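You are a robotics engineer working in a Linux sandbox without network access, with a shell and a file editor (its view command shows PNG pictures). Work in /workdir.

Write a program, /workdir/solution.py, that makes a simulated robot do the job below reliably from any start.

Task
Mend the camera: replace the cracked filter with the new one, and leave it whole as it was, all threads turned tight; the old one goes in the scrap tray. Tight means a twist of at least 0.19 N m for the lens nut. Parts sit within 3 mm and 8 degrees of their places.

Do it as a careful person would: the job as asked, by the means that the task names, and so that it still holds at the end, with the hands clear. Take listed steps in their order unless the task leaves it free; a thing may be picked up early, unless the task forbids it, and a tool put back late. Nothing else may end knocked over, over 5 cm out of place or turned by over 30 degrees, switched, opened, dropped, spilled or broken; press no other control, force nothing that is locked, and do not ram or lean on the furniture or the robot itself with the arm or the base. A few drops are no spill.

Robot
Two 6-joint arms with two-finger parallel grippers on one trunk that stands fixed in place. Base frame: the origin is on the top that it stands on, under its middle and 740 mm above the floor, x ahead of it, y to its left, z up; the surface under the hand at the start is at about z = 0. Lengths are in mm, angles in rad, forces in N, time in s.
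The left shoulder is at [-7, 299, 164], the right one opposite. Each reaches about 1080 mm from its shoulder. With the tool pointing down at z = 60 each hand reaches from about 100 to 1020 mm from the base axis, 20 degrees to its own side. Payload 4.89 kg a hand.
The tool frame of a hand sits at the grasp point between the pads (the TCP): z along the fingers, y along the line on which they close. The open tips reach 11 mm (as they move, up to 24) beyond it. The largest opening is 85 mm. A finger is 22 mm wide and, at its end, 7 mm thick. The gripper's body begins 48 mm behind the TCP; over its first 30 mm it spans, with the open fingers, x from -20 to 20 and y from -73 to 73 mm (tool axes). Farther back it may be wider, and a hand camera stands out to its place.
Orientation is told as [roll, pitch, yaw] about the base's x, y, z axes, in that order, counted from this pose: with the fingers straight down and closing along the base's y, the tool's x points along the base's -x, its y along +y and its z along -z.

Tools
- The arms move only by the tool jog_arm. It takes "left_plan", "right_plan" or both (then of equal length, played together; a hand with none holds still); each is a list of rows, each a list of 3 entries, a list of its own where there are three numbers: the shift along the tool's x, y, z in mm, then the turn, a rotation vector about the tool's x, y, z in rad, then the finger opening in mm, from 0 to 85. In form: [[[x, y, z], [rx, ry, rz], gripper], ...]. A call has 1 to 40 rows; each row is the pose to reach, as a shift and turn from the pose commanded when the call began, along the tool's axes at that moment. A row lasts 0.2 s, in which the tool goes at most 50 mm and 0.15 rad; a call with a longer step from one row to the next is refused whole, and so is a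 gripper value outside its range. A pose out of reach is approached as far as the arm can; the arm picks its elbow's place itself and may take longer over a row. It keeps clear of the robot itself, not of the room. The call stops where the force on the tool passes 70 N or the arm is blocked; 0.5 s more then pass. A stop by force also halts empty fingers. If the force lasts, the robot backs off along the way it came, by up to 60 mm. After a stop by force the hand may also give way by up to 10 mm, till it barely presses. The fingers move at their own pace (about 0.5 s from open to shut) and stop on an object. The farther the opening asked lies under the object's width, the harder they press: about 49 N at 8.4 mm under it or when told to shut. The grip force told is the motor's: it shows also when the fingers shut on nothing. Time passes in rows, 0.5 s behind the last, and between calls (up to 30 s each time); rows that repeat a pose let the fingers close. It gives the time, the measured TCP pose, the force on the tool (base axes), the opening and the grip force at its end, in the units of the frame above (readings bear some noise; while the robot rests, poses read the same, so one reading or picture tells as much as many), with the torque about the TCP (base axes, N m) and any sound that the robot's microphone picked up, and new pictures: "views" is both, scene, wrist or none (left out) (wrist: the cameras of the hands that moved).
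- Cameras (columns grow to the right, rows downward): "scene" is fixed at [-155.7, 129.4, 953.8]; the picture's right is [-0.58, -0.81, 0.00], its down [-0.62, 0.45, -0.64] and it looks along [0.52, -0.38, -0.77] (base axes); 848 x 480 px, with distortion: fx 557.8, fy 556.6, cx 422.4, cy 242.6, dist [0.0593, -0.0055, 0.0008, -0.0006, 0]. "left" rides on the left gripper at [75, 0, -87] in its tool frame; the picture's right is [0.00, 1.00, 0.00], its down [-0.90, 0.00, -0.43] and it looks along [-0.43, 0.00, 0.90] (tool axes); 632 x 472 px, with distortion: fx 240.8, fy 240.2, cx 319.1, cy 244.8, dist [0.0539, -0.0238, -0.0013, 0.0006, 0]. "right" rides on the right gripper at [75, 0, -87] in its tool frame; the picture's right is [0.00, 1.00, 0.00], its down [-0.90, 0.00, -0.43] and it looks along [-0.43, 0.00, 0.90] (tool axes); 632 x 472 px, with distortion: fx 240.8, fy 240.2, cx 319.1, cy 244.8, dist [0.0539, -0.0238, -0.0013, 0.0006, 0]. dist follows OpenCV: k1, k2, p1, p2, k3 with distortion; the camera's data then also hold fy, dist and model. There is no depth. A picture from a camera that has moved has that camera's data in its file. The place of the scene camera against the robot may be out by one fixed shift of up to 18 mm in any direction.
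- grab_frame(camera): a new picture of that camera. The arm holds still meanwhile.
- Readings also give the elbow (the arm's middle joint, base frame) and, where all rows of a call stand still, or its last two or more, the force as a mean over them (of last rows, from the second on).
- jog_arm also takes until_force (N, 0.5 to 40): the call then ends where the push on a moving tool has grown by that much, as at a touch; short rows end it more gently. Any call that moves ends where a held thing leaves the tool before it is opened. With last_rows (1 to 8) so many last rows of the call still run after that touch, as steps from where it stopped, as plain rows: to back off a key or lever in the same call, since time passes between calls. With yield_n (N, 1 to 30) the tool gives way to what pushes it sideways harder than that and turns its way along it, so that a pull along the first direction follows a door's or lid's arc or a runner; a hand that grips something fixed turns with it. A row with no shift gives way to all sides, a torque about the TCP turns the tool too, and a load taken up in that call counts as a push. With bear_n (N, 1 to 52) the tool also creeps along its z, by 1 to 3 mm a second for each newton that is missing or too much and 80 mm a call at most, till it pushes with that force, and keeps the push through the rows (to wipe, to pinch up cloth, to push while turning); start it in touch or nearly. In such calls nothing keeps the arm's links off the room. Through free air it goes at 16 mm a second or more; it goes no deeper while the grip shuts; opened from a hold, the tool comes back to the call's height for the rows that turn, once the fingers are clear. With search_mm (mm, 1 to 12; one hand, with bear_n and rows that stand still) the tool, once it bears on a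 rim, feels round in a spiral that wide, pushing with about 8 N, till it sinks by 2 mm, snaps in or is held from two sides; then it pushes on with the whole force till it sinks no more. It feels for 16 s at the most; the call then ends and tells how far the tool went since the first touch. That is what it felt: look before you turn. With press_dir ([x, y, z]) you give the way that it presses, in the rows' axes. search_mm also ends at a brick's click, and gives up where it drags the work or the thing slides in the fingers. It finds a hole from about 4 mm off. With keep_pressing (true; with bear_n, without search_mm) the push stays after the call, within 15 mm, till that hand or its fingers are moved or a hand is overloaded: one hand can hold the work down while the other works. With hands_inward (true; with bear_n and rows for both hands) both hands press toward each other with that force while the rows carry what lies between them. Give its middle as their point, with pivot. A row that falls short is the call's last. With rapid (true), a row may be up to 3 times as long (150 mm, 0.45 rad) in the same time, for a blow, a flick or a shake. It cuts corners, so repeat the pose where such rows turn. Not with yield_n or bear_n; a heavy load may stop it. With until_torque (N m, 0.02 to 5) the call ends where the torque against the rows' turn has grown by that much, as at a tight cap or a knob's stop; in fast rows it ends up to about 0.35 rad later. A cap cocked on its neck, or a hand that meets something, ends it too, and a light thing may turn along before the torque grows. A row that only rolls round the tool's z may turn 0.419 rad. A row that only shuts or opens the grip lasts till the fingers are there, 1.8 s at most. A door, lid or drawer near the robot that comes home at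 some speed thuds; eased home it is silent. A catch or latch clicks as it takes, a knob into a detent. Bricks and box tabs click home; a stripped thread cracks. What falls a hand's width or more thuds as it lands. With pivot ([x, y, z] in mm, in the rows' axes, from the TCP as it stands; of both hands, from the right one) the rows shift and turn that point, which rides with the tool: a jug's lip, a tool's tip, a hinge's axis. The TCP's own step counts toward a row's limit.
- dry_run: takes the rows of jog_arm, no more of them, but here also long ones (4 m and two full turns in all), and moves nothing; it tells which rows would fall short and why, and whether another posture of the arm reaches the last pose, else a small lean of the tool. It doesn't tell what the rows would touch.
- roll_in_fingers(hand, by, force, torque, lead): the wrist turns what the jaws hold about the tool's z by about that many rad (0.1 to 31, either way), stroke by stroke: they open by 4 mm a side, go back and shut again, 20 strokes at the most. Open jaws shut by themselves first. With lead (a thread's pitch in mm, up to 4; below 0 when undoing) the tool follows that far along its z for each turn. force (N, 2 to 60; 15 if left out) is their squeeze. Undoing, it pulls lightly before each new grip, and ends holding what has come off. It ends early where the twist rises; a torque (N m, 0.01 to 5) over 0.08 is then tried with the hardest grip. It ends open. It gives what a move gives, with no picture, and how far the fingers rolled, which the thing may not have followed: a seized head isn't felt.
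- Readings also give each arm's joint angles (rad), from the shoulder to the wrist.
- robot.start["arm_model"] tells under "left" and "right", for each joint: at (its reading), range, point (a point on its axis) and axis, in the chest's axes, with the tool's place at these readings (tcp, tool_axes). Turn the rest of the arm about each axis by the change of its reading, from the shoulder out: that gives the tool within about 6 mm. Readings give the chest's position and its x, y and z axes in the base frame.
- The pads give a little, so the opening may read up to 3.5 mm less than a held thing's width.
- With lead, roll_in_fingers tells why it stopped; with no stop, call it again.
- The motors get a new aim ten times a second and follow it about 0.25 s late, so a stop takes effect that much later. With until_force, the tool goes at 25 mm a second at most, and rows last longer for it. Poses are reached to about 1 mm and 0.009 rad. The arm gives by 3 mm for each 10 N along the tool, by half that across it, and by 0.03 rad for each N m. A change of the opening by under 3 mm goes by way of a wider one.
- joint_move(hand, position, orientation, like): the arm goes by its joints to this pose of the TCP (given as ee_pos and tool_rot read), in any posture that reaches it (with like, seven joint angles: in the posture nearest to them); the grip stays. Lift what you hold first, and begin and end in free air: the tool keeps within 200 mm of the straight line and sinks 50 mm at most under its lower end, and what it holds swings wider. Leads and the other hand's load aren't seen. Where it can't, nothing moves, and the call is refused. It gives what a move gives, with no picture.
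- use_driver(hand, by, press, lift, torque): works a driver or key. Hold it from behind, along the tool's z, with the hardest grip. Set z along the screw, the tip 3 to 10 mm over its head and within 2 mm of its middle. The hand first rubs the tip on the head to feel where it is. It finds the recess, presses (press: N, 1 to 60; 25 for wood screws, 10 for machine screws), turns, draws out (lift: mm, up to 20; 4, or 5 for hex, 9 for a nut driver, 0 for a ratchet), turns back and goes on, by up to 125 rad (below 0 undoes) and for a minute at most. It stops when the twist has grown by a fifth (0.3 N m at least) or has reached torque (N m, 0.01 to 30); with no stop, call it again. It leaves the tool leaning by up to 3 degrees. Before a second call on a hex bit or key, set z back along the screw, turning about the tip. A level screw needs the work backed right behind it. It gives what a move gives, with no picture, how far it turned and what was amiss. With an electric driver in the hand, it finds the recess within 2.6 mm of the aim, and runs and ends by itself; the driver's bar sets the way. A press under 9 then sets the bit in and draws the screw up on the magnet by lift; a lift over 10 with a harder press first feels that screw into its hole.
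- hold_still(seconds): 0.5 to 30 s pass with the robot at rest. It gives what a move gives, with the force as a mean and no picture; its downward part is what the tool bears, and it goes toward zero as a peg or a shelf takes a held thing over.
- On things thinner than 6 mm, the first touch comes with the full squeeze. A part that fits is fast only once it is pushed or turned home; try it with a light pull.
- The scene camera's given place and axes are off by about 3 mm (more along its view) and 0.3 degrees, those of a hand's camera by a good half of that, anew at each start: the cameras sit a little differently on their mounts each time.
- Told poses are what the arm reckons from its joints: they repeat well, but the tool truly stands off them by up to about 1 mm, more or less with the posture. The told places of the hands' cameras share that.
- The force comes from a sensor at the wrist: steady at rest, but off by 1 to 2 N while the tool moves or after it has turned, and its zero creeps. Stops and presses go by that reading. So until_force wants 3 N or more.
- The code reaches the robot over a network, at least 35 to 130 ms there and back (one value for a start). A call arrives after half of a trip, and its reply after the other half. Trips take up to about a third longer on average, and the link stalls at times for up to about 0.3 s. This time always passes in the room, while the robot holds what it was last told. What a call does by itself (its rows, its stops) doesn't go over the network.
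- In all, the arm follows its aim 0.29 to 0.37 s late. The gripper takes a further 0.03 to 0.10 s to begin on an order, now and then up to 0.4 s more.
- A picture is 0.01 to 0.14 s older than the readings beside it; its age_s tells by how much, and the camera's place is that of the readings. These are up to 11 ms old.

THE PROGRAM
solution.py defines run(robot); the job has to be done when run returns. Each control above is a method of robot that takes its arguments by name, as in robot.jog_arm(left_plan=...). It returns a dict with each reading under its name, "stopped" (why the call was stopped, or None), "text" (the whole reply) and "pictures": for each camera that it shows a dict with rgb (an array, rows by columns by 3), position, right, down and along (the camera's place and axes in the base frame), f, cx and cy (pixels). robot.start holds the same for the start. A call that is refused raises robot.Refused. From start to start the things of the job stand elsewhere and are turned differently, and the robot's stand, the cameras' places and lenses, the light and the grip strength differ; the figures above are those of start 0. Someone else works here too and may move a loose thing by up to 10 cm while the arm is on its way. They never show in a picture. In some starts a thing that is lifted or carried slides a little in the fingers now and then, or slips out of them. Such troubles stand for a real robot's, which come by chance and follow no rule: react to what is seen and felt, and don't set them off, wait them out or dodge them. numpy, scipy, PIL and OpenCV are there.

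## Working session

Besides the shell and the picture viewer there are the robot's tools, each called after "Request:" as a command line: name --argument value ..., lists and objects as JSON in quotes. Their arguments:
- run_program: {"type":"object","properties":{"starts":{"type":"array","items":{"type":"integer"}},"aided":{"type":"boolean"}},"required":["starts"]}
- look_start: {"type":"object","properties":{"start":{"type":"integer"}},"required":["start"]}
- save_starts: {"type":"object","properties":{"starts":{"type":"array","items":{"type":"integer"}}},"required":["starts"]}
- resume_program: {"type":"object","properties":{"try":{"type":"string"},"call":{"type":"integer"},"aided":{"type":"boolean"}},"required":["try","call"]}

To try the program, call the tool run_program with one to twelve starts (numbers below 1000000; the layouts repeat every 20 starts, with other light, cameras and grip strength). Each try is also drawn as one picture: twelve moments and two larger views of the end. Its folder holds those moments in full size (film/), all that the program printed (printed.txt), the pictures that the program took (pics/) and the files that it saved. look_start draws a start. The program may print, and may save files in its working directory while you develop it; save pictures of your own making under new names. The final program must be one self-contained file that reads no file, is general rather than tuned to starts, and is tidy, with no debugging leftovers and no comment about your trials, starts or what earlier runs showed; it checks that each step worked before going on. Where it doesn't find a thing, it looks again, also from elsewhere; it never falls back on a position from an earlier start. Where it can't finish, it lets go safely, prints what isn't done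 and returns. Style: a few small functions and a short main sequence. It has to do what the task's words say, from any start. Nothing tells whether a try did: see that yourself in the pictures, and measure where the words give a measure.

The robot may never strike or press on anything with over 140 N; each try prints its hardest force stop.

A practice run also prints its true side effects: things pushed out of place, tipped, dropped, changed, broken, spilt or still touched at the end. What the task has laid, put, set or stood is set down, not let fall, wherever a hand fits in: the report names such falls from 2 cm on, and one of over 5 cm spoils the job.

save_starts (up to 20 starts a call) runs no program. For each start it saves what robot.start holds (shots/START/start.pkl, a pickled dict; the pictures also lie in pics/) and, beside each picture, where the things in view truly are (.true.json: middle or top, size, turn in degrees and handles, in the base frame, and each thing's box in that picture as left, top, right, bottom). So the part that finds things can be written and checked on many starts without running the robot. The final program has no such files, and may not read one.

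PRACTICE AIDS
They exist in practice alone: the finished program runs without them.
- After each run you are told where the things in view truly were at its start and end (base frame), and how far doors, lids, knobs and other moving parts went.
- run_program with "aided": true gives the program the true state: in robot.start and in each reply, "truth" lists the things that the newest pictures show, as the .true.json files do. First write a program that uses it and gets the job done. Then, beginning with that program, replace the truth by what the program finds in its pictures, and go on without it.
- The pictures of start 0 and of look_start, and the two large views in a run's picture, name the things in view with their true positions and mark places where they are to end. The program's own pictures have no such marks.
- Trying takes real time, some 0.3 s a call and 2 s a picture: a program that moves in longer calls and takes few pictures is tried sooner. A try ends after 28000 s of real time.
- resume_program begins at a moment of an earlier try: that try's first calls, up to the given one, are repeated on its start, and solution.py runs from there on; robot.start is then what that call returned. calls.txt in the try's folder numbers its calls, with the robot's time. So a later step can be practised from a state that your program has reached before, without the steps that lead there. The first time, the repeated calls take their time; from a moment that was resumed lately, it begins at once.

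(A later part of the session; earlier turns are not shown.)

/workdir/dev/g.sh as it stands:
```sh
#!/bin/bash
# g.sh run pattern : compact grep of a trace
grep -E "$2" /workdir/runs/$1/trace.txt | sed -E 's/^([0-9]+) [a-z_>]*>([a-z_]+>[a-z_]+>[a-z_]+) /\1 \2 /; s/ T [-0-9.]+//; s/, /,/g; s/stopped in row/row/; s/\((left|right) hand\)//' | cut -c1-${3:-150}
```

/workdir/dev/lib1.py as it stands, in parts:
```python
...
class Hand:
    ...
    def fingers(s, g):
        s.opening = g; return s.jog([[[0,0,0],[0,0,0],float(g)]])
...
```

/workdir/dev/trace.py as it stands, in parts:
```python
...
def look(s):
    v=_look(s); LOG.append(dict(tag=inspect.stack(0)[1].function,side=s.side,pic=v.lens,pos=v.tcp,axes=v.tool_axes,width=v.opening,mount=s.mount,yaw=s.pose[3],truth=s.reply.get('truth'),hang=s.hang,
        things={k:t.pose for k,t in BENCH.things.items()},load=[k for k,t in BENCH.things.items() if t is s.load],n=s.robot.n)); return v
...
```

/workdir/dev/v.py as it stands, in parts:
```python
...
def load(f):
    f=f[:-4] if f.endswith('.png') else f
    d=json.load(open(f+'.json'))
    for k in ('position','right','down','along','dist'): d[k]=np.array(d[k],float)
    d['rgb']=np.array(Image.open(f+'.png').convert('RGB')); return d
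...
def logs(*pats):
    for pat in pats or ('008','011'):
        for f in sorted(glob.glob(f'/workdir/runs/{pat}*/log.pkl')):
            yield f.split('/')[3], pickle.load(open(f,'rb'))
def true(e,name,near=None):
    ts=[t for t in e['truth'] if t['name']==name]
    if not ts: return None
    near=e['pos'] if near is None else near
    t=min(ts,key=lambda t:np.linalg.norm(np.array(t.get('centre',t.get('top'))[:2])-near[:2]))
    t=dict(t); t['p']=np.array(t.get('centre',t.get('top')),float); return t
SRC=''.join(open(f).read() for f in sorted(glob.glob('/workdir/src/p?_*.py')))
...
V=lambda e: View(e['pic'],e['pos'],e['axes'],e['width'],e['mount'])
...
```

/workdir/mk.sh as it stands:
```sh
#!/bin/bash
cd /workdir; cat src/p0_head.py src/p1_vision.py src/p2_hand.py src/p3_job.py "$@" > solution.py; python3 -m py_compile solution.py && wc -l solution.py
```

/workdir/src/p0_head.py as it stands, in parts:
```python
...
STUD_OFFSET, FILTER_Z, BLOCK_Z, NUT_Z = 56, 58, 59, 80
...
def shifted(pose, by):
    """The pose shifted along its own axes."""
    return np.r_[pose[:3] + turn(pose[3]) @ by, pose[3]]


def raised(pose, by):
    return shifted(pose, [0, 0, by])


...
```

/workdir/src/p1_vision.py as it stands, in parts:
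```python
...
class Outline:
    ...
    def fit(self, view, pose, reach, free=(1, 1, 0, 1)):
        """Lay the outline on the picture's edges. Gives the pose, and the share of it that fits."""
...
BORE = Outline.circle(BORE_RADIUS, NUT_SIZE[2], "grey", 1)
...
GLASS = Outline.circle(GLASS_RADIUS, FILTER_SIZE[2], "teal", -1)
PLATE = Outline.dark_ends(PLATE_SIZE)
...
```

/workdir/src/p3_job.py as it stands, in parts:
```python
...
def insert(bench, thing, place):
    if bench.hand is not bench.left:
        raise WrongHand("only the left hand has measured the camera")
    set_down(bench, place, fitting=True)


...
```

View /workdir/pics/a.png

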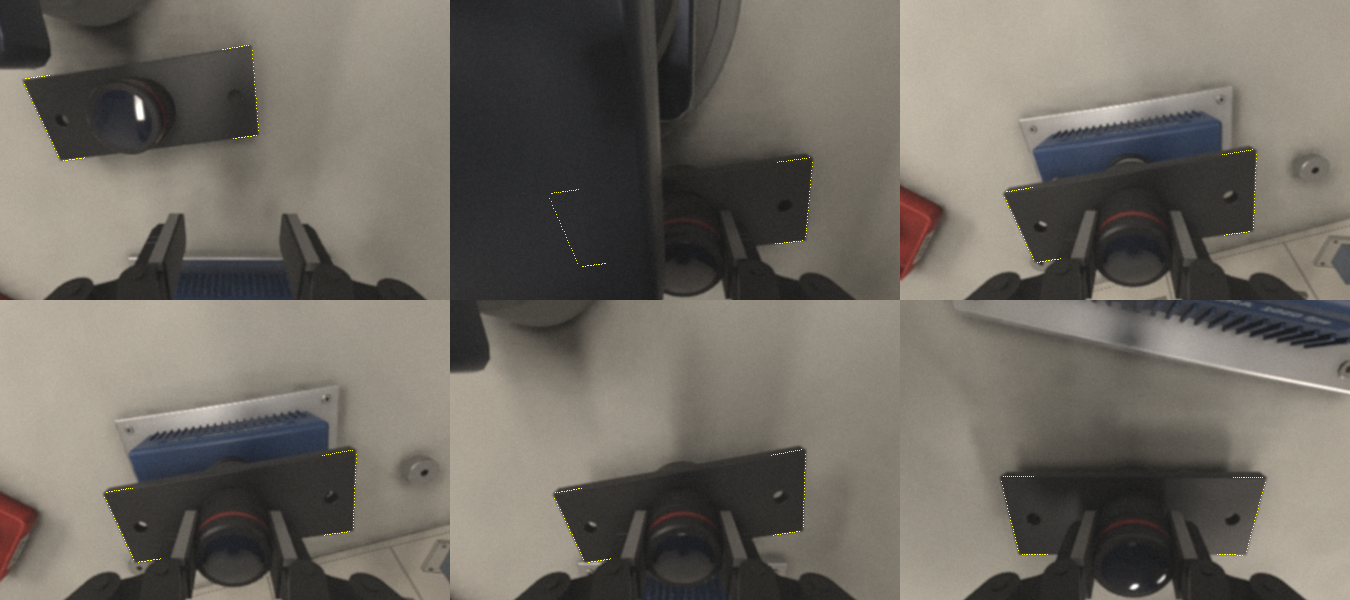

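```bash
cd /workdir && cat > dev/t10.py <<'E'
import sys; sys.path.insert(0,'dev')
from v import *
exec(SRC)
for n,L in logs('027','018'):
    out=[]
    for i,e in enumerate(L):
        if e['tag']=='note_slide' and e['load']==['lens block']:
            v=V(e); hp=np.r_[e['pos'],e['yaw']]; p=shifted(hp,e['hang'][:3])+[0,0,0,e['hang'][3]]
            s=''
            for free in ((0,0,1,1),(1,1,1,1)):
                q,sh=max([PLATE.fit(v,raised(p,-d),1.5,free=free) for d in range(0,16,3)],key=lambda f:f[1])
                d=(q-p)*[1,1,1,56]; s+=' '.join(f'{x:.1f}' for x,f in zip(d,free) if f)+f' ({sh:.2f}) '
            out.append(s)
    print(n[9:],' | '.join(out))
E
python3 dev/t10.py
```

```text
200 0.5 -0.3 (1.00) 0.3 0.4 0.2 -0.3 (1.00)  | -0.0 -0.1 (1.00) 0.1 0.0 -0.1 -0.1 (1.00) 
201 -0.0 0.2 (0.98) -0.0 -0.3 -0.0 0.1 (0.98)  | 0.4 0.4 (0.70) 0.6 -0.6 -0.2 0.4 (1.00) 
202 0.2 0.1 (1.00) -0.1 -0.1 0.2 0.1 (1.00)  | 0.4 -0.2 (1.00) 0.5 0.2 0.0 -0.2 (1.00) 
203 0.1 -0.2 (1.00) -0.1 0.4 0.2 -0.2 (1.00)  | 0.2 -0.2 (0.89) -0.3 0.1 0.4 -0.1 (0.90) 
204 
206 -0.0 -0.2 (1.00) -0.2 0.2 0.2 -0.1 (1.00)  | -5.8 2.0 (0.90) -0.4 0.0 -5.5 1.9 (0.90)  | -0.2 2.0 (0.97) -0.0 -0.1 -0.1 2.0 (0.96)  | -0.1 2.3 (0.94) -0.2 -0.5 0.1 2.2 (0.95)  | 0.1 0.3 (1.00) 0.2 0.4 0.2 0.2 (1.00)  | -0.4 0.0 (1.00) 0.9 -0.0 0.2 0.0 (1.00) 
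207 -1.8 4.1 (0.71) -2.3 -0.6 -1.8 3.7 (0.80)  | -0.4 2.7 (0.48) 2.0 -0.2 -1.6 2.5 (0.66)  | -0.3 -0.0 (0.99) -0.5 -0.1 -0.0 0.0 (0.99) 
208 -0.1 -0.1 (0.80) -0.6 0.1 -0.0 -0.6 (0.82)  | 0.1 -0.0 (1.00) -0.1 0.1 0.1 -0.0 (1.00) 
209 0.1 -0.1 (1.00) -0.1 0.1 0.1 -0.1 (1.00)  | -0.1 0.1 (1.00) -0.0 -0.1 -0.1 0.1 (1.00) 
211 0.1 0.1 (1.00) 0.1 -0.3 -0.0 0.1 (1.00)  | -0.3 -0.0 (1.00) 0.1 -0.0 -0.4 -0.0 (1.00) 
213 -0.1 0.1 (1.00) -0.3 -0.1 0.1 0.1 (1.00)  | -0.3 -0.0 (1.00) 0.2 0.0 -0.4 -0.0 (1.00) 
221 -0.1 0.2 (0.99) -0.2 -0.2 0.0 0.1 (1.00)  | -0.0 -0.2 (1.00) -0.3 0.3 0.4 -0.2 (1.00) 
101 
105 -0.3 0.3 (0.99) -0.1 -0.5 -0.1 0.3 (1.00)  | -0.4 0.1 (1.00) -0.6 -0.1 0.1 0.1 (1.00) 
108 -0.1 -0.0 (1.00) 0.0 -0.2 -0.1 -0.0 (1.00) 
110 0.4 0.0 (1.00) 0.4 0.2 0.1 0.0 (1.00)  | 0.0 0.3 (1.00) 0.0 -0.3 0.0 0.2 (1.00) 
112 -0.2 0.2 (1.00) -0.3 -0.3 0.2 0.1 (1.00)  | -0.1 -0.1 (0.99) 0.1 0.2 -0.1 -0.1 (0.99) 
114 0.3 0.2 (0.98) 0.2 -0.5 -0.1 0.2 (0.98)  | -0.3 -0.2 (1.00) -0.2 0.3 -0.1 -0.2 (1.00)  | 0.2 0.2 (1.00) 0.0 -0.3 0.2 0.2 (1.00) 
115 -0.2 0.4 (0.93) -0.4 -0.4 0.0 0.3 (1.00)  | -0.3 -0.1 (0.92) -0.1 0.3 -0.3 -0.1 (0.92) 
116 -0.1 0.1 (1.00) -0.2 -0.1 0.1 0.1 (1.00)  | 0.1 0.2 (1.00) 0.1 -0.3 -0.0 0.2 (1.00) 
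117 -0.1 -0.2 (1.00) -0.4 -0.1 0.1 -0.2 (1.00)  | -0.3 -0.4 (0.77) -0.2 0.7 -0.0 -0.4 (1.00) 
118 -0.2 0.2 (0.96) -0.4 -0.1 0.0 0.2 (0.96)  | -0.0 -0.4 (0.79) -0.1 0.7 0.1 -0.4 (1.00) 
119 0.3 -0.1 (1.00) 0.3 0.2 0.1 -0.1 (1.00)  | 0.0 -0.3 (1.00) 0.1 0.4 -0.1 -0.3 (1.00) 
29 -0.2 -0.4 (0.91) -0.1 0.6 -0.1 -0.4 (1.00)  | -0.0 -0.0 (1.00) 0.3 0.1 -0.2 -0.0 (1.00) 
```

```bash
cd /workdir && cat > dev/t10.py <<'E'
import sys; sys.path.insert(0,'dev')
from v import *
exec(SRC)
for n,L in logs(*sys.argv[1:]):
    out=[]
    for i,e in enumerate(L):
        if e['tag']=='note_slide' and e['load']:
            k=e['load'][0]; O=PLATE if 'block' in k else BORE if 'nut' in k else GLASS
            v=V(e); hp=np.r_[e['pos'],e['yaw']]; p=shifted(hp,e['hang'][:3])+[0,0,0,e['hang'][3]]
            q,sh=max([O.fit(v,raised(p,-d),1.5,free=(0,0,1,1)) for d in range(0,16,3)],key=lambda f:f[1])
            out.append(f"{k.split()[1][0]}{(q-p)[2]:.1f}"+(f"({sh:.2f})" if sh<.95 else ''))
    print(n[9:],*out)
E
python3 dev/t10.py 018 027
```

```text
101
105 n0.7 n-0.2 b-0.3 f0.0 f0.3 b-0.4 n0.0 n0.1
108 n-0.9 n-0.9 b-0.1 f-0.2 f0.1 f-0.4(0.93)
110 n0.8 n-0.1 b0.4 f0.1 f0.1 b0.0 n0.0 n-0.0
112 n0.1 n0.3 b-0.2 f0.0 f0.0 b-0.1 n0.1 n-0.1
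114 n1.0 n0.1 b0.3 f0.2 f-0.0 f-0.1 b-0.3 b0.2 n0.0 n-0.0
115 n-0.8 n-0.9 b-0.2(0.93) f0.0 f0.2 b-0.3(0.92) n-0.0 n-0.1
116 n-0.1 n0.9 b-0.1 f0.0 f0.0 b0.1 n0.1 n0.0
117 n-1.1 n-0.3 b-0.1 f-0.2 f-0.0 b-0.3(0.77) n0.0 n0.2
118 n0.1 n-2.2 b-0.2 f0.0 f-0.0 b-0.0(0.79) n0.1 n0.2
119 n-1.6 n1.6 b0.3 f0.0 f-0.1 f0.2 b0.0 n0.1 n0.2
29 n0.2 n-0.0 b-0.2(0.91) f-4.1 f0.1 b-0.0 n0.0 n-0.1
200 n1.0 n0.3 b0.5 f0.0 f0.3 b-0.0 n-0.0 n0.1
201 n-0.3 n0.6 b-0.0 f-0.2 f-0.1 f0.1 b0.4(0.70) n0.1 n-0.0
202 n1.4 n-1.1 b0.2 f0.1 f-0.0 b0.4 n-0.1 n0.1
203 n1.3 n0.0 b0.1 f0.1 f-0.1 b0.2(0.89) n-0.0 n-0.0
204
206 n-1.3 n-1.6 b-0.0 f0.2(0.95) f-0.0 b-5.8(0.90) b-0.2 b-0.1(0.94) b0.1 b-0.4 n-0.1 n-0.0
207 n1.0 n1.8 b-1.8(0.71) b-0.4(0.48) f0.5 f-0.2 b-0.3 n-0.1 n-0.0
208 n1.8 n-1.1 b-0.1(0.80) f-0.0 f-0.0 b0.1 n-0.1 n0.1
209 n0.6 n3.0 n-0.1 b0.1 f-0.3 f-0.1 b-0.1 n-0.0 n-2.3
211 n-0.8 n0.3 b0.1 f-0.1(0.95) f-0.4 b-0.3 n-0.1 n0.1
213 n0.5 n-0.3 b-0.1 f-1.7 f0.1 b-0.3 n0.1 n0.1
221 n-1.2 n1.4 b-0.1 f-0.4 f-0.1 b-0.0 n0.2 n-0.1 n0.1
```

```bash
cd /workdir && python3 - <<'E'
import sys; sys.path.insert(0,'dev'); from ed import sub
sub(0,'''def shifted(pose, by):''','''def mismatch(a, b):
    """Distance between two poses, with a turn counted as it would show at the studs."""
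    return np.linalg.norm(np.subtract(a, b) * [1, 1, 1, STUD_OFFSET])


def shifted(pose, by):''')
sub(2,'''            miss = np.linalg.norm((goal - self.pose) * [1, 1, 1, STUD_OFFSET])
            if miss < within or self.reply["stopped"]:
                break
        if miss > 5:
''','''            if mismatch(goal, self.pose) < within or self.reply["stopped"]:
                break
        if mismatch(goal, self.pose) > 5:
''','''        offset = load_pose - self.pose
''','''        self.load.pose, offset = load_pose, load_pose - self.pose
''','''        """See how far the load has slid down in the fingers. Tells whether it still hangs true."""
        view, outline = self.look(), self.load.kind.outline
        fits = [outline.fit(view, raised(self.load.pose, -drop), 1.5, free=(0, 0, 1, 0)) for drop in range(0, 16, 3)]
''','''        """See how far the load has slid down in the fingers. Tells whether it hangs as before."""
        view, outline, before = self.look(), self.load.kind.outline, self.load.pose
        fits = [outline.fit(view, raised(before, -drop), 1.5, free=(0, 0, 1, 1)) for drop in range(0, 16, 3)]
''','''        return share > 0.45

''','''        return share > 0.45 and mismatch(pose, before) < 1.5

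''')
E
./mk.sh dev/trace.py
```

```text
1076 solution.py
```

Request:
run_program --starts '[204,305,310,312,314,315,316,317,318,319,301,302]'

```text
start 204: the program ran to its end; ended at 1039 s after 302 calls; force stops 0; side effects: none; picture: runs/028_start204/film.png
truly, at the start (base frame, mm): new filter middle [291.0, -77.0, 7.0], turned 50.0 degrees; lens block middle [180.0, 85.0, 89.0], turned -90.0 degrees; lens nut middle [180.0, 141.0, 88.0], turned -90.0 degrees; lens nut middle [180.0, 29.0, 88.0], turned -90.0 degrees; scrap tray top [146.0, -212.0, 4.0], turned 68.0 degrees; leaflet middle [431.0, 186.0, 133.0], turned -87.0 degrees; notebook middle [460.0, -385.0, 7.0], turned -83.0 degrees
truly, at the end (base frame, mm): lens block middle [180.0, 85.0, 89.0], turned -90.0 degrees; lens nut middle [180.0, 141.0, 88.0], turned -173.0 degrees; lens nut middle [180.0, 29.0, 88.0], turned 146.0 degrees; cracked filter middle [146.0, -212.0, 11.0], turned -91.0 degrees; scrap tray top [146.0, -212.0, 4.0], turned 68.0 degrees; leaflet middle [431.0, 186.0, 133.0], turned -87.0 degrees; scrap tray middle [146.0, -212.0, 11.0], turned 68.0 degrees; white mailer left front ear middle [-68.0, -1004.0, 2.0], turned to -0.0 degrees (shut 90.0, open 0.0); white mailer left inner wall middle [21.0, -929.0, 2.0], turned to 0.0 degrees (shut 90.0, open 0.0); white mailer left wall top middle [21.0, -962.0, 2.0], turned to 0.0 degrees (shut 90.0, open 0.0); vision chip case middle [65.0, -810.0, 9.0], turned -6.0 degrees; white mailer left outer wall middle [21.0, -996.0, 2.0], turned to -0.0 degrees (shut 90.0, open 0.0)
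truly, parts that move: white mailer left front ear turns from 90 (shut) to 0 (open) degrees: -0 at the start, -0 to -0 on the way, -0 at the end; white mailer left inner wall turns from 90 (shut) to 0 (open) degrees: 0 at the start, 0 to 0 on the way, 0 at the end; white mailer left wall top turns from 90 (shut) to 0 (open) degrees: 0 at the start, 0 to 0 on the way, 0 at the end; white mailer left outer wall turns from 90 (shut) to 0 (open) degrees: -0 at the start, -0 to -0 on the way, -0 at the end
The new filter: it is not between the fingers.
The new filter: it has shifted in the fingers.
The camera is mended.

start 305: the program ran to its end; ended at 993 s after 282 calls; force stops 0; side effects: none; picture: runs/028_start305/film.png
truly, at the start (base frame, mm): new filter middle [81.0, -69.0, 7.0], turned -21.0 degrees; lens block middle [180.0, 35.0, 89.0], turned -90.0 degrees; lens nut middle [180.0, 91.0, 88.0], turned -90.0 degrees; lens nut middle [180.0, -21.0, 88.0], turned -90.0 degrees; scrap tray top [156.0, -194.0, 4.0], turned -37.0 degrees; leaflet middle [379.0, 134.0, 133.0], turned -89.0 degrees; notebook middle [460.0, -435.0, 7.0], turned -83.0 degrees; parts bin middle [470.0, 535.0, 63.0], turned -90.0 degrees; scrap tray middle [156.0, -194.0, 11.0], turned -37.0 degrees
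truly, at the end (base frame, mm): lens block middle [180.0, 35.0, 89.0], turned -90.0 degrees; lens nut middle [180.0, 91.0, 88.0], turned 178.0 degrees; lens nut middle [180.0, -21.0, 88.0], turned 33.0 degrees; cracked filter middle [158.0, -194.0, 11.0], turned -91.0 degrees; scrap tray top [156.0, -194.0, 4.0], turned -37.0 degrees; leaflet middle [379.0, 134.0, 133.0], turned -89.0 degrees; scrap tray middle [156.0, -194.0, 11.0], turned -37.0 degrees; vision chip case middle [65.0, -860.0, 9.0], turned -6.0 degrees; white mailer left inner wall middle [21.0, -979.0, 2.0], turned to 0.0 degrees (shut 90.0, open 0.0); white mailer left front ear middle [-68.0, -1054.0, 2.0], turned to -0.0 degrees (shut 90.0, open 0.0); white mailer left wall top middle [21.0, -1012.0, 2.0], turned to 0.0 degrees (shut 90.0, open 0.0)
truly, parts that move: white mailer left inner wall turns from 90 (shut) to 0 (open) degrees: 0 at the start, 0 to 0 on the way, 0 at the end; white mailer left wall top turns from 90 (shut) to 0 (open) degrees: 0 at the start, 0 to 0 on the way, 0 at the end; white mailer left front ear turns from 90 (shut) to 0 (open) degrees: -0 at the start, -0 to -0 on the way, -0 at the end
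The camera is mended.

start 310: the program ran to its end; ended at 1012 s after 270 calls; force stops 0; side effects: none; picture: runs/028_start310/film.png
truly, at the start (base frame, mm): new filter middle [378.0, 103.0, 7.0], turned -154.0 degrees; lens block middle [280.0, 85.0, 89.0], turned -90.0 degrees; lens nut middle [280.0, 141.0, 88.0], turned -90.0 degrees; lens nut middle [280.0, 29.0, 88.0], turned -90.0 degrees; scrap tray top [280.0, -235.0, 4.0], turned -90.0 degrees; leaflet middle [540.0, 69.0, 133.0], turned -90.0 degrees; notebook middle [560.0, -385.0, 7.0], turned -83.0 degrees; scrap tray middle [280.0, -235.0, 11.0], turned -90.0 degrees
truly, at the end (base frame, mm): lens block middle [281.0, 85.0, 89.0], turned -90.0 degrees; lens nut middle [280.0, 141.0, 88.0], turned -116.0 degrees; lens nut middle [280.0, 29.0, 88.0], turned -143.0 degrees; cracked filter middle [281.0, -235.0, 11.0], turned -90.0 degrees; scrap tray top [280.0, -235.0, 4.0], turned -90.0 degrees; leaflet middle [540.0, 69.0, 133.0], turned -90.0 degrees; scrap tray middle [280.0, -235.0, 11.0], turned -90.0 degrees; white mailer left front ear middle [32.0, -1004.0, 2.0], turned to -0.0 degrees (shut 90.0, open 0.0)
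truly, parts that move: white mailer left inner wall turns from 90 (shut) to 0 (open) degrees: 0 at the start, 0 to 0 on the way, 0 at the end; white mailer left front ear turns from 90 (shut) to 0 (open) degrees: -0 at the start, -0 to -0 on the way, -0 at the end
The camera is mended.

start 312: the program ran to its end; ended at 1530 s after 668 calls; force stops 1, the hardest at 70 N; side effects: none; picture: runs/028_start312/film.png
truly, at the start (base frame, mm): lens block middle [230.0, -15.0, 89.0], turned -90.0 degrees; lens nut middle [230.0, 41.0, 88.0], turned -90.0 degrees; lens nut middle [230.0, -71.0, 88.0], turned -90.0 degrees; scrap tray top [278.0, -176.0, 4.0], turned -150.0 degrees; leaflet middle [497.0, -109.0, 133.0], turned -85.0 degrees; notebook middle [510.0, -485.0, 7.0], turned -83.0 degrees
truly, at the end (base frame, mm): new filter middle [82.0, -193.0, 7.0], turned 158.0 degrees; lens block middle [164.0, 52.0, 26.0], turned -80.0 degrees; lens nut middle [266.0, 153.0, 8.0], turned -133.0 degrees; lens nut middle [122.0, -111.0, 8.0], turned -160.0 degrees; cracked filter middle [230.0, -15.0, 65.0], turned -90.0 degrees; scrap tray top [278.0, -176.0, 4.0], turned -150.0 degrees; notebook middle [510.0, -485.0, 7.0], turned -83.0 degrees; masking tape middle [525.0, -750.0, 13.0], turned -90.0 degrees; leaflet middle [497.0, -109.0, 133.0], turned -85.0 degrees
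The lens block: it slipped out of the fingers.
The lens block: it is nowhere to be seen.
The lens block: this hand cannot get at it.
The lens block: the hand was stopped on its way.
The lens block: it is nowhere to be seen.
The lens block: it is nowhere to be seen.
The lens block: it is nowhere to be seen.
The lens block: it is nowhere to be seen.
The lens block: the hand was stopped on its way.
Giving up: too many mishaps with the lens block. Not done: lens block, put aside; cracked filter, put in tray; new filter, put in place; lens block, put in place; left nut, screw tight; right nut, screw tight

start 314: the program ran to its end; ended at 1052 s after 265 calls; force stops 0; side effects: none; picture: runs/028_start314/film.png
truly, at the start (base frame, mm): new filter middle [165.0, -186.0, 7.0], turned 51.0 degrees; lens block middle [130.0, -15.0, 89.0], turned -90.0 degrees; lens nut middle [130.0, 41.0, 88.0], turned -90.0 degrees; lens nut middle [130.0, -71.0, 88.0], turned -90.0 degrees; scrap tray top [46.0, -178.0, 4.0], turned 137.0 degrees; leaflet middle [351.0, -27.0, 133.0], turned -81.0 degrees; notebook middle [410.0, -485.0, 7.0], turned -83.0 degrees
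truly, at the end (base frame, mm): lens block middle [130.0, -15.0, 89.0], turned -90.0 degrees; lens nut middle [130.0, 41.0, 88.0], turned -52.0 degrees; lens nut middle [130.0, -71.0, 88.0], turned -93.0 degrees; cracked filter middle [46.0, -179.0, 11.0], turned -90.0 degrees; scrap tray top [46.0, -178.0, 4.0], turned 137.0 degrees; leaflet middle [351.0, -27.0, 133.0], turned -81.0 degrees; scrap tray middle [46.0, -178.0, 11.0], turned 137.0 degrees; vision chip case middle [15.0, -910.0, 9.0], turned -6.0 degrees; white mailer left inner wall middle [-29.0, -1029.0, 2.0], turned to 0.0 degrees (shut 90.0, open 0.0)
truly, parts that move: white mailer left inner wall turns from 90 (shut) to 0 (open) degrees: 0 at the start, 0 to 0 on the way, 0 at the end
The camera is mended.

start 315: the program ran to its end; ended at 975 s after 265 calls; force stops 0; side effects: none; picture: runs/028_start315/film.png
truly, at the start (base frame, mm): new filter middle [310.0, -164.0, 7.0], turned 108.0 degrees; lens block middle [230.0, 35.0, 89.0], turned -90.0 degrees; lens nut middle [230.0, 91.0, 88.0], turned -90.0 degrees; lens nut middle [230.0, -21.0, 88.0], turned -90.0 degrees; scrap tray top [170.0, -247.0, 4.0], turned -22.0 degrees; leaflet middle [392.0, 165.0, 133.0], turned -84.0 degrees; notebook middle [510.0, -435.0, 7.0], turned -83.0 degrees
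truly, at the end (base frame, mm): lens block middle [230.0, 35.0, 89.0], turned -90.0 degrees; lens nut middle [230.0, 91.0, 88.0], turned -171.0 degrees; lens nut middle [230.0, -21.0, 88.0], turned -150.0 degrees; cracked filter middle [171.0, -248.0, 11.0], turned -89.0 degrees; scrap tray top [170.0, -247.0, 4.0], turned -22.0 degrees; leaflet middle [392.0, 165.0, 133.0], turned -84.0 degrees; scrap tray middle [170.0, -247.0, 11.0], turned -22.0 degrees
The camera is mended.

start 316: the program ran to its end; ended at 995 s after 267 calls; force stops 0; side effects: none; picture: runs/028_start316/film.png
truly, at the start (base frame, mm): new filter middle [461.0, -91.0, 7.0], turned 131.0 degrees; lens block middle [330.0, 85.0, 89.0], turned -90.0 degrees; lens nut middle [330.0, 141.0, 88.0], turned -90.0 degrees; lens nut middle [330.0, 29.0, 88.0], turned -90.0 degrees; scrap tray top [305.0, -141.0, 4.0], turned 155.0 degrees; leaflet middle [615.0, 48.0, 133.0], turned -91.0 degrees; scrap tray middle [305.0, -141.0, 11.0], turned 155.0 degrees; notebook middle [610.0, -385.0, 7.0], turned -83.0 degrees
truly, at the end (base frame, mm): lens block middle [331.0, 85.0, 89.0], turned -90.0 degrees; lens nut middle [330.0, 141.0, 88.0], turned -128.0 degrees; lens nut middle [330.0, 29.0, 88.0], turned -172.0 degrees; cracked filter middle [306.0, -142.0, 11.0], turned -90.0 degrees; scrap tray top [305.0, -141.0, 4.0], turned 155.0 degrees; scrap tray middle [305.0, -141.0, 11.0], turned 155.0 degrees; leaflet middle [615.0, 48.0, 133.0], turned -91.0 degrees
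The camera is mended.

start 317: the program ran to its end; ended at 1054 s after 298 calls; force stops 0; side effects: none; picture: runs/028_start317/film.png
truly, at the start (base frame, mm): new filter middle [59.0, -208.0, 7.0], turned 14.0 degrees; lens block middle [130.0, 35.0, 89.0], turned -90.0 degrees; lens nut middle [130.0, 91.0, 88.0], turned -90.0 degrees; lens nut middle [130.0, -21.0, 88.0], turned -90.0 degrees; scrap tray top [170.0, -137.0, 4.0], turned 84.0 degrees; leaflet middle [394.0, -67.0, 133.0], turned -95.0 degrees; notebook middle [410.0, -435.0, 7.0], turned -83.0 degrees
truly, at the end (base frame, mm): lens block middle [130.0, 35.0, 89.0], turned -90.0 degrees; lens nut middle [130.0, 91.0, 88.0], turned -168.0 degrees; lens nut middle [130.0, -21.0, 88.0], turned -19.0 degrees; cracked filter middle [170.0, -137.0, 11.0], turned -90.0 degrees; scrap tray top [170.0, -137.0, 4.0], turned 84.0 degrees; scrap tray middle [170.0, -137.0, 11.0], turned 84.0 degrees; leaflet middle [394.0, -67.0, 133.0], turned -95.0 degrees; vision chip case middle [15.0, -860.0, 9.0], turned -6.0 degrees; white mailer left inner wall middle [-29.0, -979.0, 2.0], turned to 0.0 degrees (shut 90.0, open 0.0); white mailer left wall top middle [-29.0, -1012.0, 2.0], turned to 0.0 degrees (shut 90.0, open 0.0); white mailer left front ear middle [-118.0, -1054.0, 2.0], turned to -0.0 degrees (shut 90.0, open 0.0); white mailer left outer wall middle [-29.0, -1046.0, 2.0], turned to -0.0 degrees (shut 90.0, open 0.0)
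truly, parts that move: white mailer left inner wall turns from 90 (shut) to 0 (open) degrees: 0 at the start, 0 to 0 on the way, 0 at the end; white mailer left wall top turns from 90 (shut) to 0 (open) degrees: 0 at the start, 0 to 0 on the way, 0 at the end; white mailer left front ear turns from 90 (shut) to 0 (open) degrees: -0 at the start, -0 to -0 on the way, -0 at the end; white mailer left outer wall turns from 90 (shut) to 0 (open) degrees: -0 at the start, -0 to -0 on the way, -0 at the end
The left nut: it has shifted in the fingers.
The right nut: it slipped out of the fingers.
The camera is mended.

start 318: the program ran to its end; ended at 985 s after 286 calls; force stops 0; side effects: none; picture: runs/028_start318/film.png
truly, at the start (base frame, mm): new filter middle [383.0, -97.0, 7.0], turned 91.0 degrees; lens block middle [330.0, 35.0, 89.0], turned -90.0 degrees; lens nut middle [330.0, 91.0, 88.0], turned -90.0 degrees; lens nut middle [330.0, -21.0, 88.0], turned -90.0 degrees; scrap tray top [343.0, -258.0, 4.0], turned 167.0 degrees; leaflet middle [586.0, 65.0, 133.0], turned -94.0 degrees; scrap tray middle [343.0, -258.0, 11.0], turned 167.0 degrees; notebook middle [610.0, -435.0, 7.0], turned -83.0 degrees
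truly, at the end (base frame, mm): lens block middle [330.0, 35.0, 89.0], turned -90.0 degrees; lens nut middle [330.0, 91.0, 88.0], turned -94.0 degrees; lens nut middle [330.0, -21.0, 88.0], turned -174.0 degrees; cracked filter middle [343.0, -258.0, 11.0], turned -90.0 degrees; scrap tray top [343.0, -258.0, 4.0], turned 167.0 degrees; leaflet middle [586.0, 65.0, 133.0], turned -94.0 degrees; scrap tray middle [343.0, -258.0, 11.0], turned 167.0 degrees
The left nut: it slipped out of the fingers.
The camera is mended.

start 319: the program ran to its end; ended at 976 s after 266 calls; force stops 0; side effects: none; picture: runs/028_start319/film.png
truly, at the start (base frame, mm): new filter middle [230.0, -12.0, 7.0], turned -147.0 degrees; lens block middle [130.0, 35.0, 89.0], turned -90.0 degrees; lens nut middle [130.0, 91.0, 88.0], turned -90.0 degrees; lens nut middle [130.0, -21.0, 88.0], turned -90.0 degrees; scrap tray top [45.0, -236.0, 4.0], turned 93.0 degrees; leaflet middle [395.0, -66.0, 133.0], turned -83.0 degrees
truly, at the end (base frame, mm): lens block middle [130.0, 34.0, 89.0], turned -90.0 degrees; lens nut middle [130.0, 91.0, 88.0], turned 171.0 degrees; lens nut middle [130.0, -21.0, 88.0], turned -56.0 degrees; cracked filter middle [45.0, -235.0, 11.0], turned -90.0 degrees; scrap tray top [45.0, -236.0, 4.0], turned 92.0 degrees; leaflet middle [395.0, -66.0, 133.0], turned -83.0 degrees; scrap tray middle [45.0, -236.0, 11.0], turned 92.0 degrees; vision chip case middle [15.0, -860.0, 9.0], turned -6.0 degrees; white mailer left inner wall middle [-29.0, -979.0, 2.0], turned to 0.0 degrees (shut 90.0, open 0.0); white mailer left wall top middle [-29.0, -1012.0, 2.0], turned to 0.0 degrees (shut 90.0, open 0.0);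 white mailer left front ear middle [-118.0, -1054.0, 2.0], turned to -0.0 degrees (shut 90.0, open 0.0); white mailer left outer wall middle [-29.0, -1046.0, 2.0], turned to -0.0 degrees (shut 90.0, open 0.0)
truly, parts that move: white mailer left inner wall turns from 90 (shut) to 0 (open) degrees: 0 at the start, 0 to 0 on the way, 0 at the end; white mailer left wall top turns from 90 (shut) to 0 (open) degrees: 0 at the start, 0 to 0 on the way, 0 at the end; white mailer left front ear turns from 90 (shut) to 0 (open) degrees: -0 at the start, -0 to -0 on the way, -0 at the end; white mailer left outer wall turns from 90 (shut) to 0 (open) degrees: -0 at the start, -0 to -0 on the way, -0 at the end
The camera is mended.

start 301: the program ran to its end; ended at 980 s after 265 calls; force stops 0; side effects: none; picture: runs/028_start301/film.png
truly, at the start (base frame, mm): new filter middle [100.0, -39.0, 7.0], turned 66.0 degrees; lens block middle [130.0, 135.0, 89.0], turned -90.0 degrees; lens nut middle [130.0, 79.0, 88.0], turned -90.0 degrees; scrap tray top [142.0, -142.0, 4.0], turned 78.0 degrees; leaflet middle [372.0, 39.0, 133.0], turned -100.0 degrees; parts bin middle [420.0, 635.0, 63.0], turned -90.0 degrees
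truly, at the end (base frame, mm): lens block middle [130.0, 135.0, 89.0], turned -91.0 degrees; lens nut middle [130.0, 191.0, 88.0], turned -172.0 degrees; lens nut middle [130.0, 79.0, 88.0], turned -131.0 degrees; cracked filter middle [142.0, -142.0, 11.0], turned -90.0 degrees; scrap tray top [142.0, -142.0, 4.0], turned 78.0 degrees; leaflet middle [372.0, 39.0, 133.0], turned -100.0 degrees; scrap tray middle [142.0, -142.0, 11.0], turned 78.0 degrees; white mailer left front ear middle [-118.0, -954.0, 2.0], turned to -0.0 degrees (shut 90.0, open 0.0); white mailer left inner wall middle [-30.0, -879.0, 2.0], turned to 0.0 degrees (shut 90.0, open 0.0); white mailer left wall top middle [-30.0, -912.0, 2.0], turned to 0.0 degrees (shut 90.0, open 0.0); white mailer left outer wall middle [-30.0, -946.0, 2.0], turned to -0.0 degrees (shut 90.0, open 0.0); vision chip case middle [15.0, -760.0, 9.0], turned -6.0 degrees; white mailer front wall middle [-119.0, -1080.0, 2.0], turned to 0.0 degrees (shut 90.0, open 0.0); white mailer left back ear middle [58.0, -954.0, 2.0], turned to 0.0 degrees (shut 90.0, open 0.0)
truly, parts that move: white mailer left front ear turns from 90 (shut) to 0 (open) degrees: -0 at the start, -0 to -0 on the way, -0 at the end; white mailer left inner wall turns from 90 (shut) to 0 (open) degrees: 0 at the start, 0 to 0 on the way, 0 at the end; white mailer left wall top turns from 90 (shut) to 0 (open) degrees: 0 at the start, 0 to 0 on the way, 0 at the end; white mailer left outer wall turns from 90 (shut) to 0 (open) degrees: -0 at the start, -0 to -0 on the way, -0 at the end; white mailer front wall turns from 90 (shut) to 0 (open) degrees: 0 at the start, 0 to 0 on the way, 0 at the end; white mailer left back ear turns from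 90 (shut) to 0 (open) degrees: 0 at the start, 0 to 0 on the way, 0 at the end
The camera is mended.

start 302: the program ran to its end; ended at 997 s after 258 calls; force stops 0; side effects: none; picture: runs/028_start302/film.png
truly, at the start (base frame, mm): lens block middle [130.0, -65.0, 89.0], turned -90.0 degrees; lens nut middle [130.0, -9.0, 88.0], turned -90.0 degrees; lens nut middle [130.0, -121.0, 88.0], turned -90.0 degrees; scrap tray top [143.0, -258.0, 4.0], turned 163.0 degrees; leaflet middle [375.0, 53.0, 133.0], turned -96.0 degrees; notebook middle [410.0, -535.0, 7.0], turned -83.0 degrees
truly, at the end (base frame, mm): lens block middle [130.0, -66.0, 89.0], turned -90.0 degrees; lens nut middle [130.0, -9.0, 88.0], turned -43.0 degrees; lens nut middle [130.0, -121.0, 88.0], turned -141.0 degrees; cracked filter middle [143.0, -258.0, 11.0], turned -90.0 degrees; scrap tray top [143.0, -258.0, 4.0], turned 163.0 degrees; scrap tray middle [143.0, -258.0, 11.0], turned 163.0 degrees; leaflet middle [375.0, 53.0, 133.0], turned -96.0 degrees; vision chip case middle [15.0, -960.0, 9.0], turned -6.0 degrees
The camera is mended.
```

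```bash
cd /workdir && dev/g.sh 028_start312 "." 170 | awk '/STEP lens block put_aside/,0' | grep -v "DRY\|look_around>travel\|look>look>stay" | head -70; grep -c PIC runs/028_start312/trace.txt; grep "70 N\|passed\|blocked" runs/028_start312/trace.txt | cut -c1-300
```

```text
STEP lens block put_aside after call 91
97 approach>travel>go l 473.8 [229.9,-15.2,154.3] [0.0,0.01] F [-0.1,-0.5,-0.3] w 50.0 0.0     
99 take>approach>go l 476.4 [229.8,-15.3,152.2] [0.0,0.01] F [0.0,-1.3,-0.1] w 50.0 0.0     
100 approach>creep>go l 479.1 [230.0,-15.0,109.3] [0.0,0.01] F [0.6,1.4,0.1] w 50.0 0.2     
101 approach>creep>go l 480.2 [230.0,-14.8,110.7] [0.004,0.011] F [-0.3,-0.2,0.3] w 50.0 0.1     
102 approach>creep>go l 481.3 [229.4,-15.0,109.6] [-0.009,0.01] F [0.0,-0.4,-0.4] w 50.0 0.0     
103 hold>set_fingers>stay l 483.1 [229.4,-14.9,109.8] [-0.009,0.01] F [-0.7,0.7,-0.3] w 35.9 38.1     
   hang [  0.46   -0.145 -50.804  -0.009]
   fit pick [230.03 -14.69  59.     0.01] 0.96
   hang [  0.634   0.206 -50.804  -0.003]
105 pick>lift>go l 486.0 [229.4,-14.7,133.5] [0.002,0.01] F [0.4,-0.2,-2.8] w 35.9 38.2     
106 set_down>travel>go l 487.8 [229.4,-14.6,178.6] [0.002,0.01] F [0.5,-0.2,-2.3] w 35.9 38.5     
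107 set_down>travel>go l 489.5 [110.6,117.0,178.6] [-0.002,-0.007] F [0.1,-0.2,-1.4] w 27.3 0.1     
108 let_go l 490.3 [110.7,116.9,178.6] [0.0,-0.009] F [-0.3,-0.4,0.1] w 27.3 0.2   row 1 : the held thing left the tool; the comman  
154 approach>travel>go l 570.4 [269.0,-195.8,253.2] [-0.005,-1.096] F [0.6,4.0,1.0] w 50.5 0.0     
155 approach>travel>go l 572.1 [269.3,-195.7,99.8] [0.002,-1.096] F [0.3,5.3,1.1] w 50.5 0.1     
162 approach>travel>go l 587.1 [353.2,623.4,250.1] [0.0,-1.571] F [-0.1,5.1,1.1] w 50.5 0.0     
163 approach>travel>go l 588.9 [352.3,623.1,96.1] [0.0,-1.571] F [0.3,6.1,1.7] w 50.5 0.0     
199 let_go l 624.0 [380.2,-300.0,250.8] [-0.002,-0.525] F [0.0,2.5,0.2] w 50.5 0.1     
248 approach>travel>go l 709.6 [268.7,-196.2,248.6] [-0.004,-1.089] F [-0.4,3.4,0.3] w 50.5 0.1     
249 approach>travel>go l 711.4 [268.0,-196.8,100.2] [0.009,-1.089] F [0.6,4.6,1.0] w 50.5 0.0     
261 approach>travel>go l 737.5 [266.9,-193.8,250.9] [-0.004,-1.135] F [-0.3,4.3,1.3] w 50.5 0.0     
262 approach>travel>go l 739.2 [266.1,-193.2,99.8] [0.001,-1.135] F [-0.2,5.1,1.2] w 50.5 0.1     
271 let_go l 758.5 [380.3,-300.0,250.0] [-0.003,0.524] F [-0.6,-1.4,-0.6] w 50.5 0.1     
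272 change_hands>travel>go l 760.2 [379.8,-298.9,382.4] [0.002,0.524] F [-0.4,-1.7,0.0] w 50.5 0.1     [1.  1.  0.  0.  1.  1.6 1.5]
273 change_hands>travel>go l 761.1 [379.9,-298.3,384.5] [0.002,0.524] F [0.0,-1.5,-0.1] w 50.5 0.1     [1.  1.  0.  0.  1.  1.6 1.5]
274 change_hands>travel>go l 762.0 [379.6,-298.2,385.2] [0.002,0.524] F [-0.3,-1.7,0.1] w 50.5 0.2     [1.  1.  0.  0.  1.  1.6 1.5]
275 let_go l 763.1 [380.0,-297.3,385.3] [0.002,0.524] F [-0.6,-1.9,0.4] w 50.5 0.0     
276 change_hands>travel>go l 764.1 [378.8,-297.1,386.3] [0.002,0.524] F [-0.3,-1.9,-0.6] w 50.5 0.1     [1.  1.  0.  0.  1.  1.6 1.5]
277 change_hands>travel>go l 768.0 [368.5,330.1,389.4] [-0.005,0.007] F [-0.3,0.3,-0.1] w 50.5 0.1     [-0.1 -0.5  0.   1.8  1.3  1.6 -0.1]
278 change_hands>go r 770.7 [230.2,-759.1,380.2] [0.0,-1.201] F [-0.9,0.1,-1.4] w 85.3 0.0     [-1.5 -0.3  0.   1.8  1.4  1.6 -0.3]
279 change_hands>go r 772.9 [378.9,-559.9,389.2] [0.005,-0.499] F [-0.2,0.0,-0.5] w 85.3 0.0     [-0.8 -0.4  0.   1.8  1.4  1.6 -0.3]
280 change_hands>go r 775.0 [369.8,-330.5,389.3] [-0.002,0.0] F [0.3,-0.4,-0.2] w 85.3 0.0     [-0.1 -0.5  0.   1.8  1.4  1.6 -0.1]
281 change_hands>part_hands>go r 776.1 [370.2,-329.4,390.3] [-0.005,0.0] F [0.2,-0.2,-0.1] w 85.3 0.0     [-0.1 -0.5  0.   1.8  1.3  1.6 -0.1]
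282 change_hands>part_hands>go l 777.2 [370.0,329.2,391.1] [0.003,-0.002] F [-0.6,0.7,0.5] w 50.5 0.1     [-0.1 -0.5  0.   1.8  1.3  1.6 -0.1]
283 change_hands>part_hands>go l 779.3 [381.0,560.5,390.0] [0.0,0.499] F [0.0,-2.0,-0.4] w 50.5 0.1     [-0.8 -0.4  0.   1.8  1.4  1.6 -0.3]
284 change_hands>part_hands>go l 781.8 [200.5,771.0,380.5] [-0.002,1.197] F [-0.7,-3.7,-1.5] w 50.5 0.1     [-1.6 -0.3  0.   1.8  1.4  1.6 -0.4]
285 change_hands>part_hands>go l 784.1 [-100.2,768.8,378.8] [0.0,1.998] F [-0.9,-5.9,-1.6] w 50.5 0.0     [-2.4 -0.3  0.   1.7  1.4  1.6 -0.4]
286 change_hands>part_hands>go l 786.7 [-389.5,639.5,381.6] [-0.002,2.604] F [-0.9,-6.7,-1.8] w 50.5 0.0     [-3.  -0.   0.   1.5  1.5  1.6 -0.4]
293 approach>travel>go r 795.9 [587.2,-480.7,247.5] [-0.004,0.105] F [-0.2,-0.2,0.0] w 50.0 0.0     
294 approach>travel>go r 797.6 [586.9,-480.6,96.2] [0.0,0.105] F [-0.3,0.1,0.2] w 50.0 0.0     
309 approach>travel>go r 822.6 [582.7,-475.5,249.4] [0.004,0.066] F [-0.5,0.3,0.1] w 50.0 0.0     
310 approach>travel>go r 824.6 [583.1,-474.9,96.2] [0.0,0.064] F [0.0,0.0,0.0] w 50.0 0.1     
318 approach>travel>go r 837.6 [297.6,-178.0,249.7] [-0.003,-0.982] F [0.3,0.1,-1.3] w 50.0 0.1     
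319 approach>travel>go r 839.4 [296.6,-178.4,100.4] [-0.002,-0.982] F [-0.5,-0.1,-0.6] w 50.0 0.1     
389 let_go r 972.2 [-10.4,299.4,250.4] [-0.002,-1.043] F [-0.2,0.1,-1.1] w 50.0 0.0     
403 approach>travel>go r 994.6 [586.9,-484.4,250.0] [0.002,0.121] F [-0.7,-0.2,0.1] w 50.0 0.0     
404 approach>travel>go r 996.3 [587.1,-484.3,96.1] [0.002,0.122] F [-0.5,0.1,0.3] w 50.0 0.1     
476 let_go r 1140.0 [-10.0,299.8,251.6] [-0.003,1.569] F [0.1,0.0,1.4] w 50.0 0.0     
490 approach>travel>go r 1162.8 [582.1,-478.0,249.7] [0.0,0.121] F [-0.4,0.2,-0.1] w 50.0 0.0     
491 approach>travel>go r 1164.6 [580.5,-478.9,95.9] [-0.002,0.119] F [0.0,0.1,0.2] w 50.0 0.1     
499 approach>travel>go r 1179.3 [581.5,-472.8,249.5] [-0.005,0.122] F [-0.4,0.2,-0.1] w 50.0 0.1     
500 approach>travel>go r 1181.0 [581.1,-473.0,95.8] [0.0,0.122] F [-0.2,0.0,-0.2] w 50.0 0.0     
508 approach>travel>go r 1199.9 [299.1,-178.2,250.1] [0.002,2.129] F [0.0,0.3,1.8] w 50.0 0.0     
509 approach>travel>go r 1201.6 [299.2,-178.4,100.0] [0.002,2.128] F [-0.1,-0.5,2.6] w 50.0 0.0     
523 approach>travel>go r 1233.5 [572.5,-468.3,250.0] [0.0,0.122] F [-0.3,-0.1,-0.1] w 50.0 0.1     
524 approach>travel>go r 1235.2 [572.9,-468.7,97.1] [-0.004,0.122] F [-0.4,-0.1,0.4] w 50.0 0.1     
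582 let_go r 1357.2 [-10.1,300.3,250.2] [-0.002,-1.578] F [-0.3,-0.1,-2.4] w 50.0 0.1     
664 let_go r 1522.5 [-9.7,299.4,251.0] [-0.002,2.096] F [-0.3,-0.1,2.5] w 50.0 0.2     
667 let_go r 1529.1 [561.2,-453.7,253.9] [-0.002,2.599] F [-0.3,-0.2,2.8] w 50.0 0.0     
668 let_go r 1530.2 [561.2,-453.6,253.9] [-0.002,2.599] F [-0.3,-0.2,2.5] w 50.0 0.1     
142
666 take>look_around>travel>go r 1527.9 [561.4, -453.9, 254.2] [0.0, 2.6] F [-0.3, -0.2, 2.0] T 0.21 w 50.0 0.1   stopped in row 23 (right hand): the force on the tool passed its limit  
```

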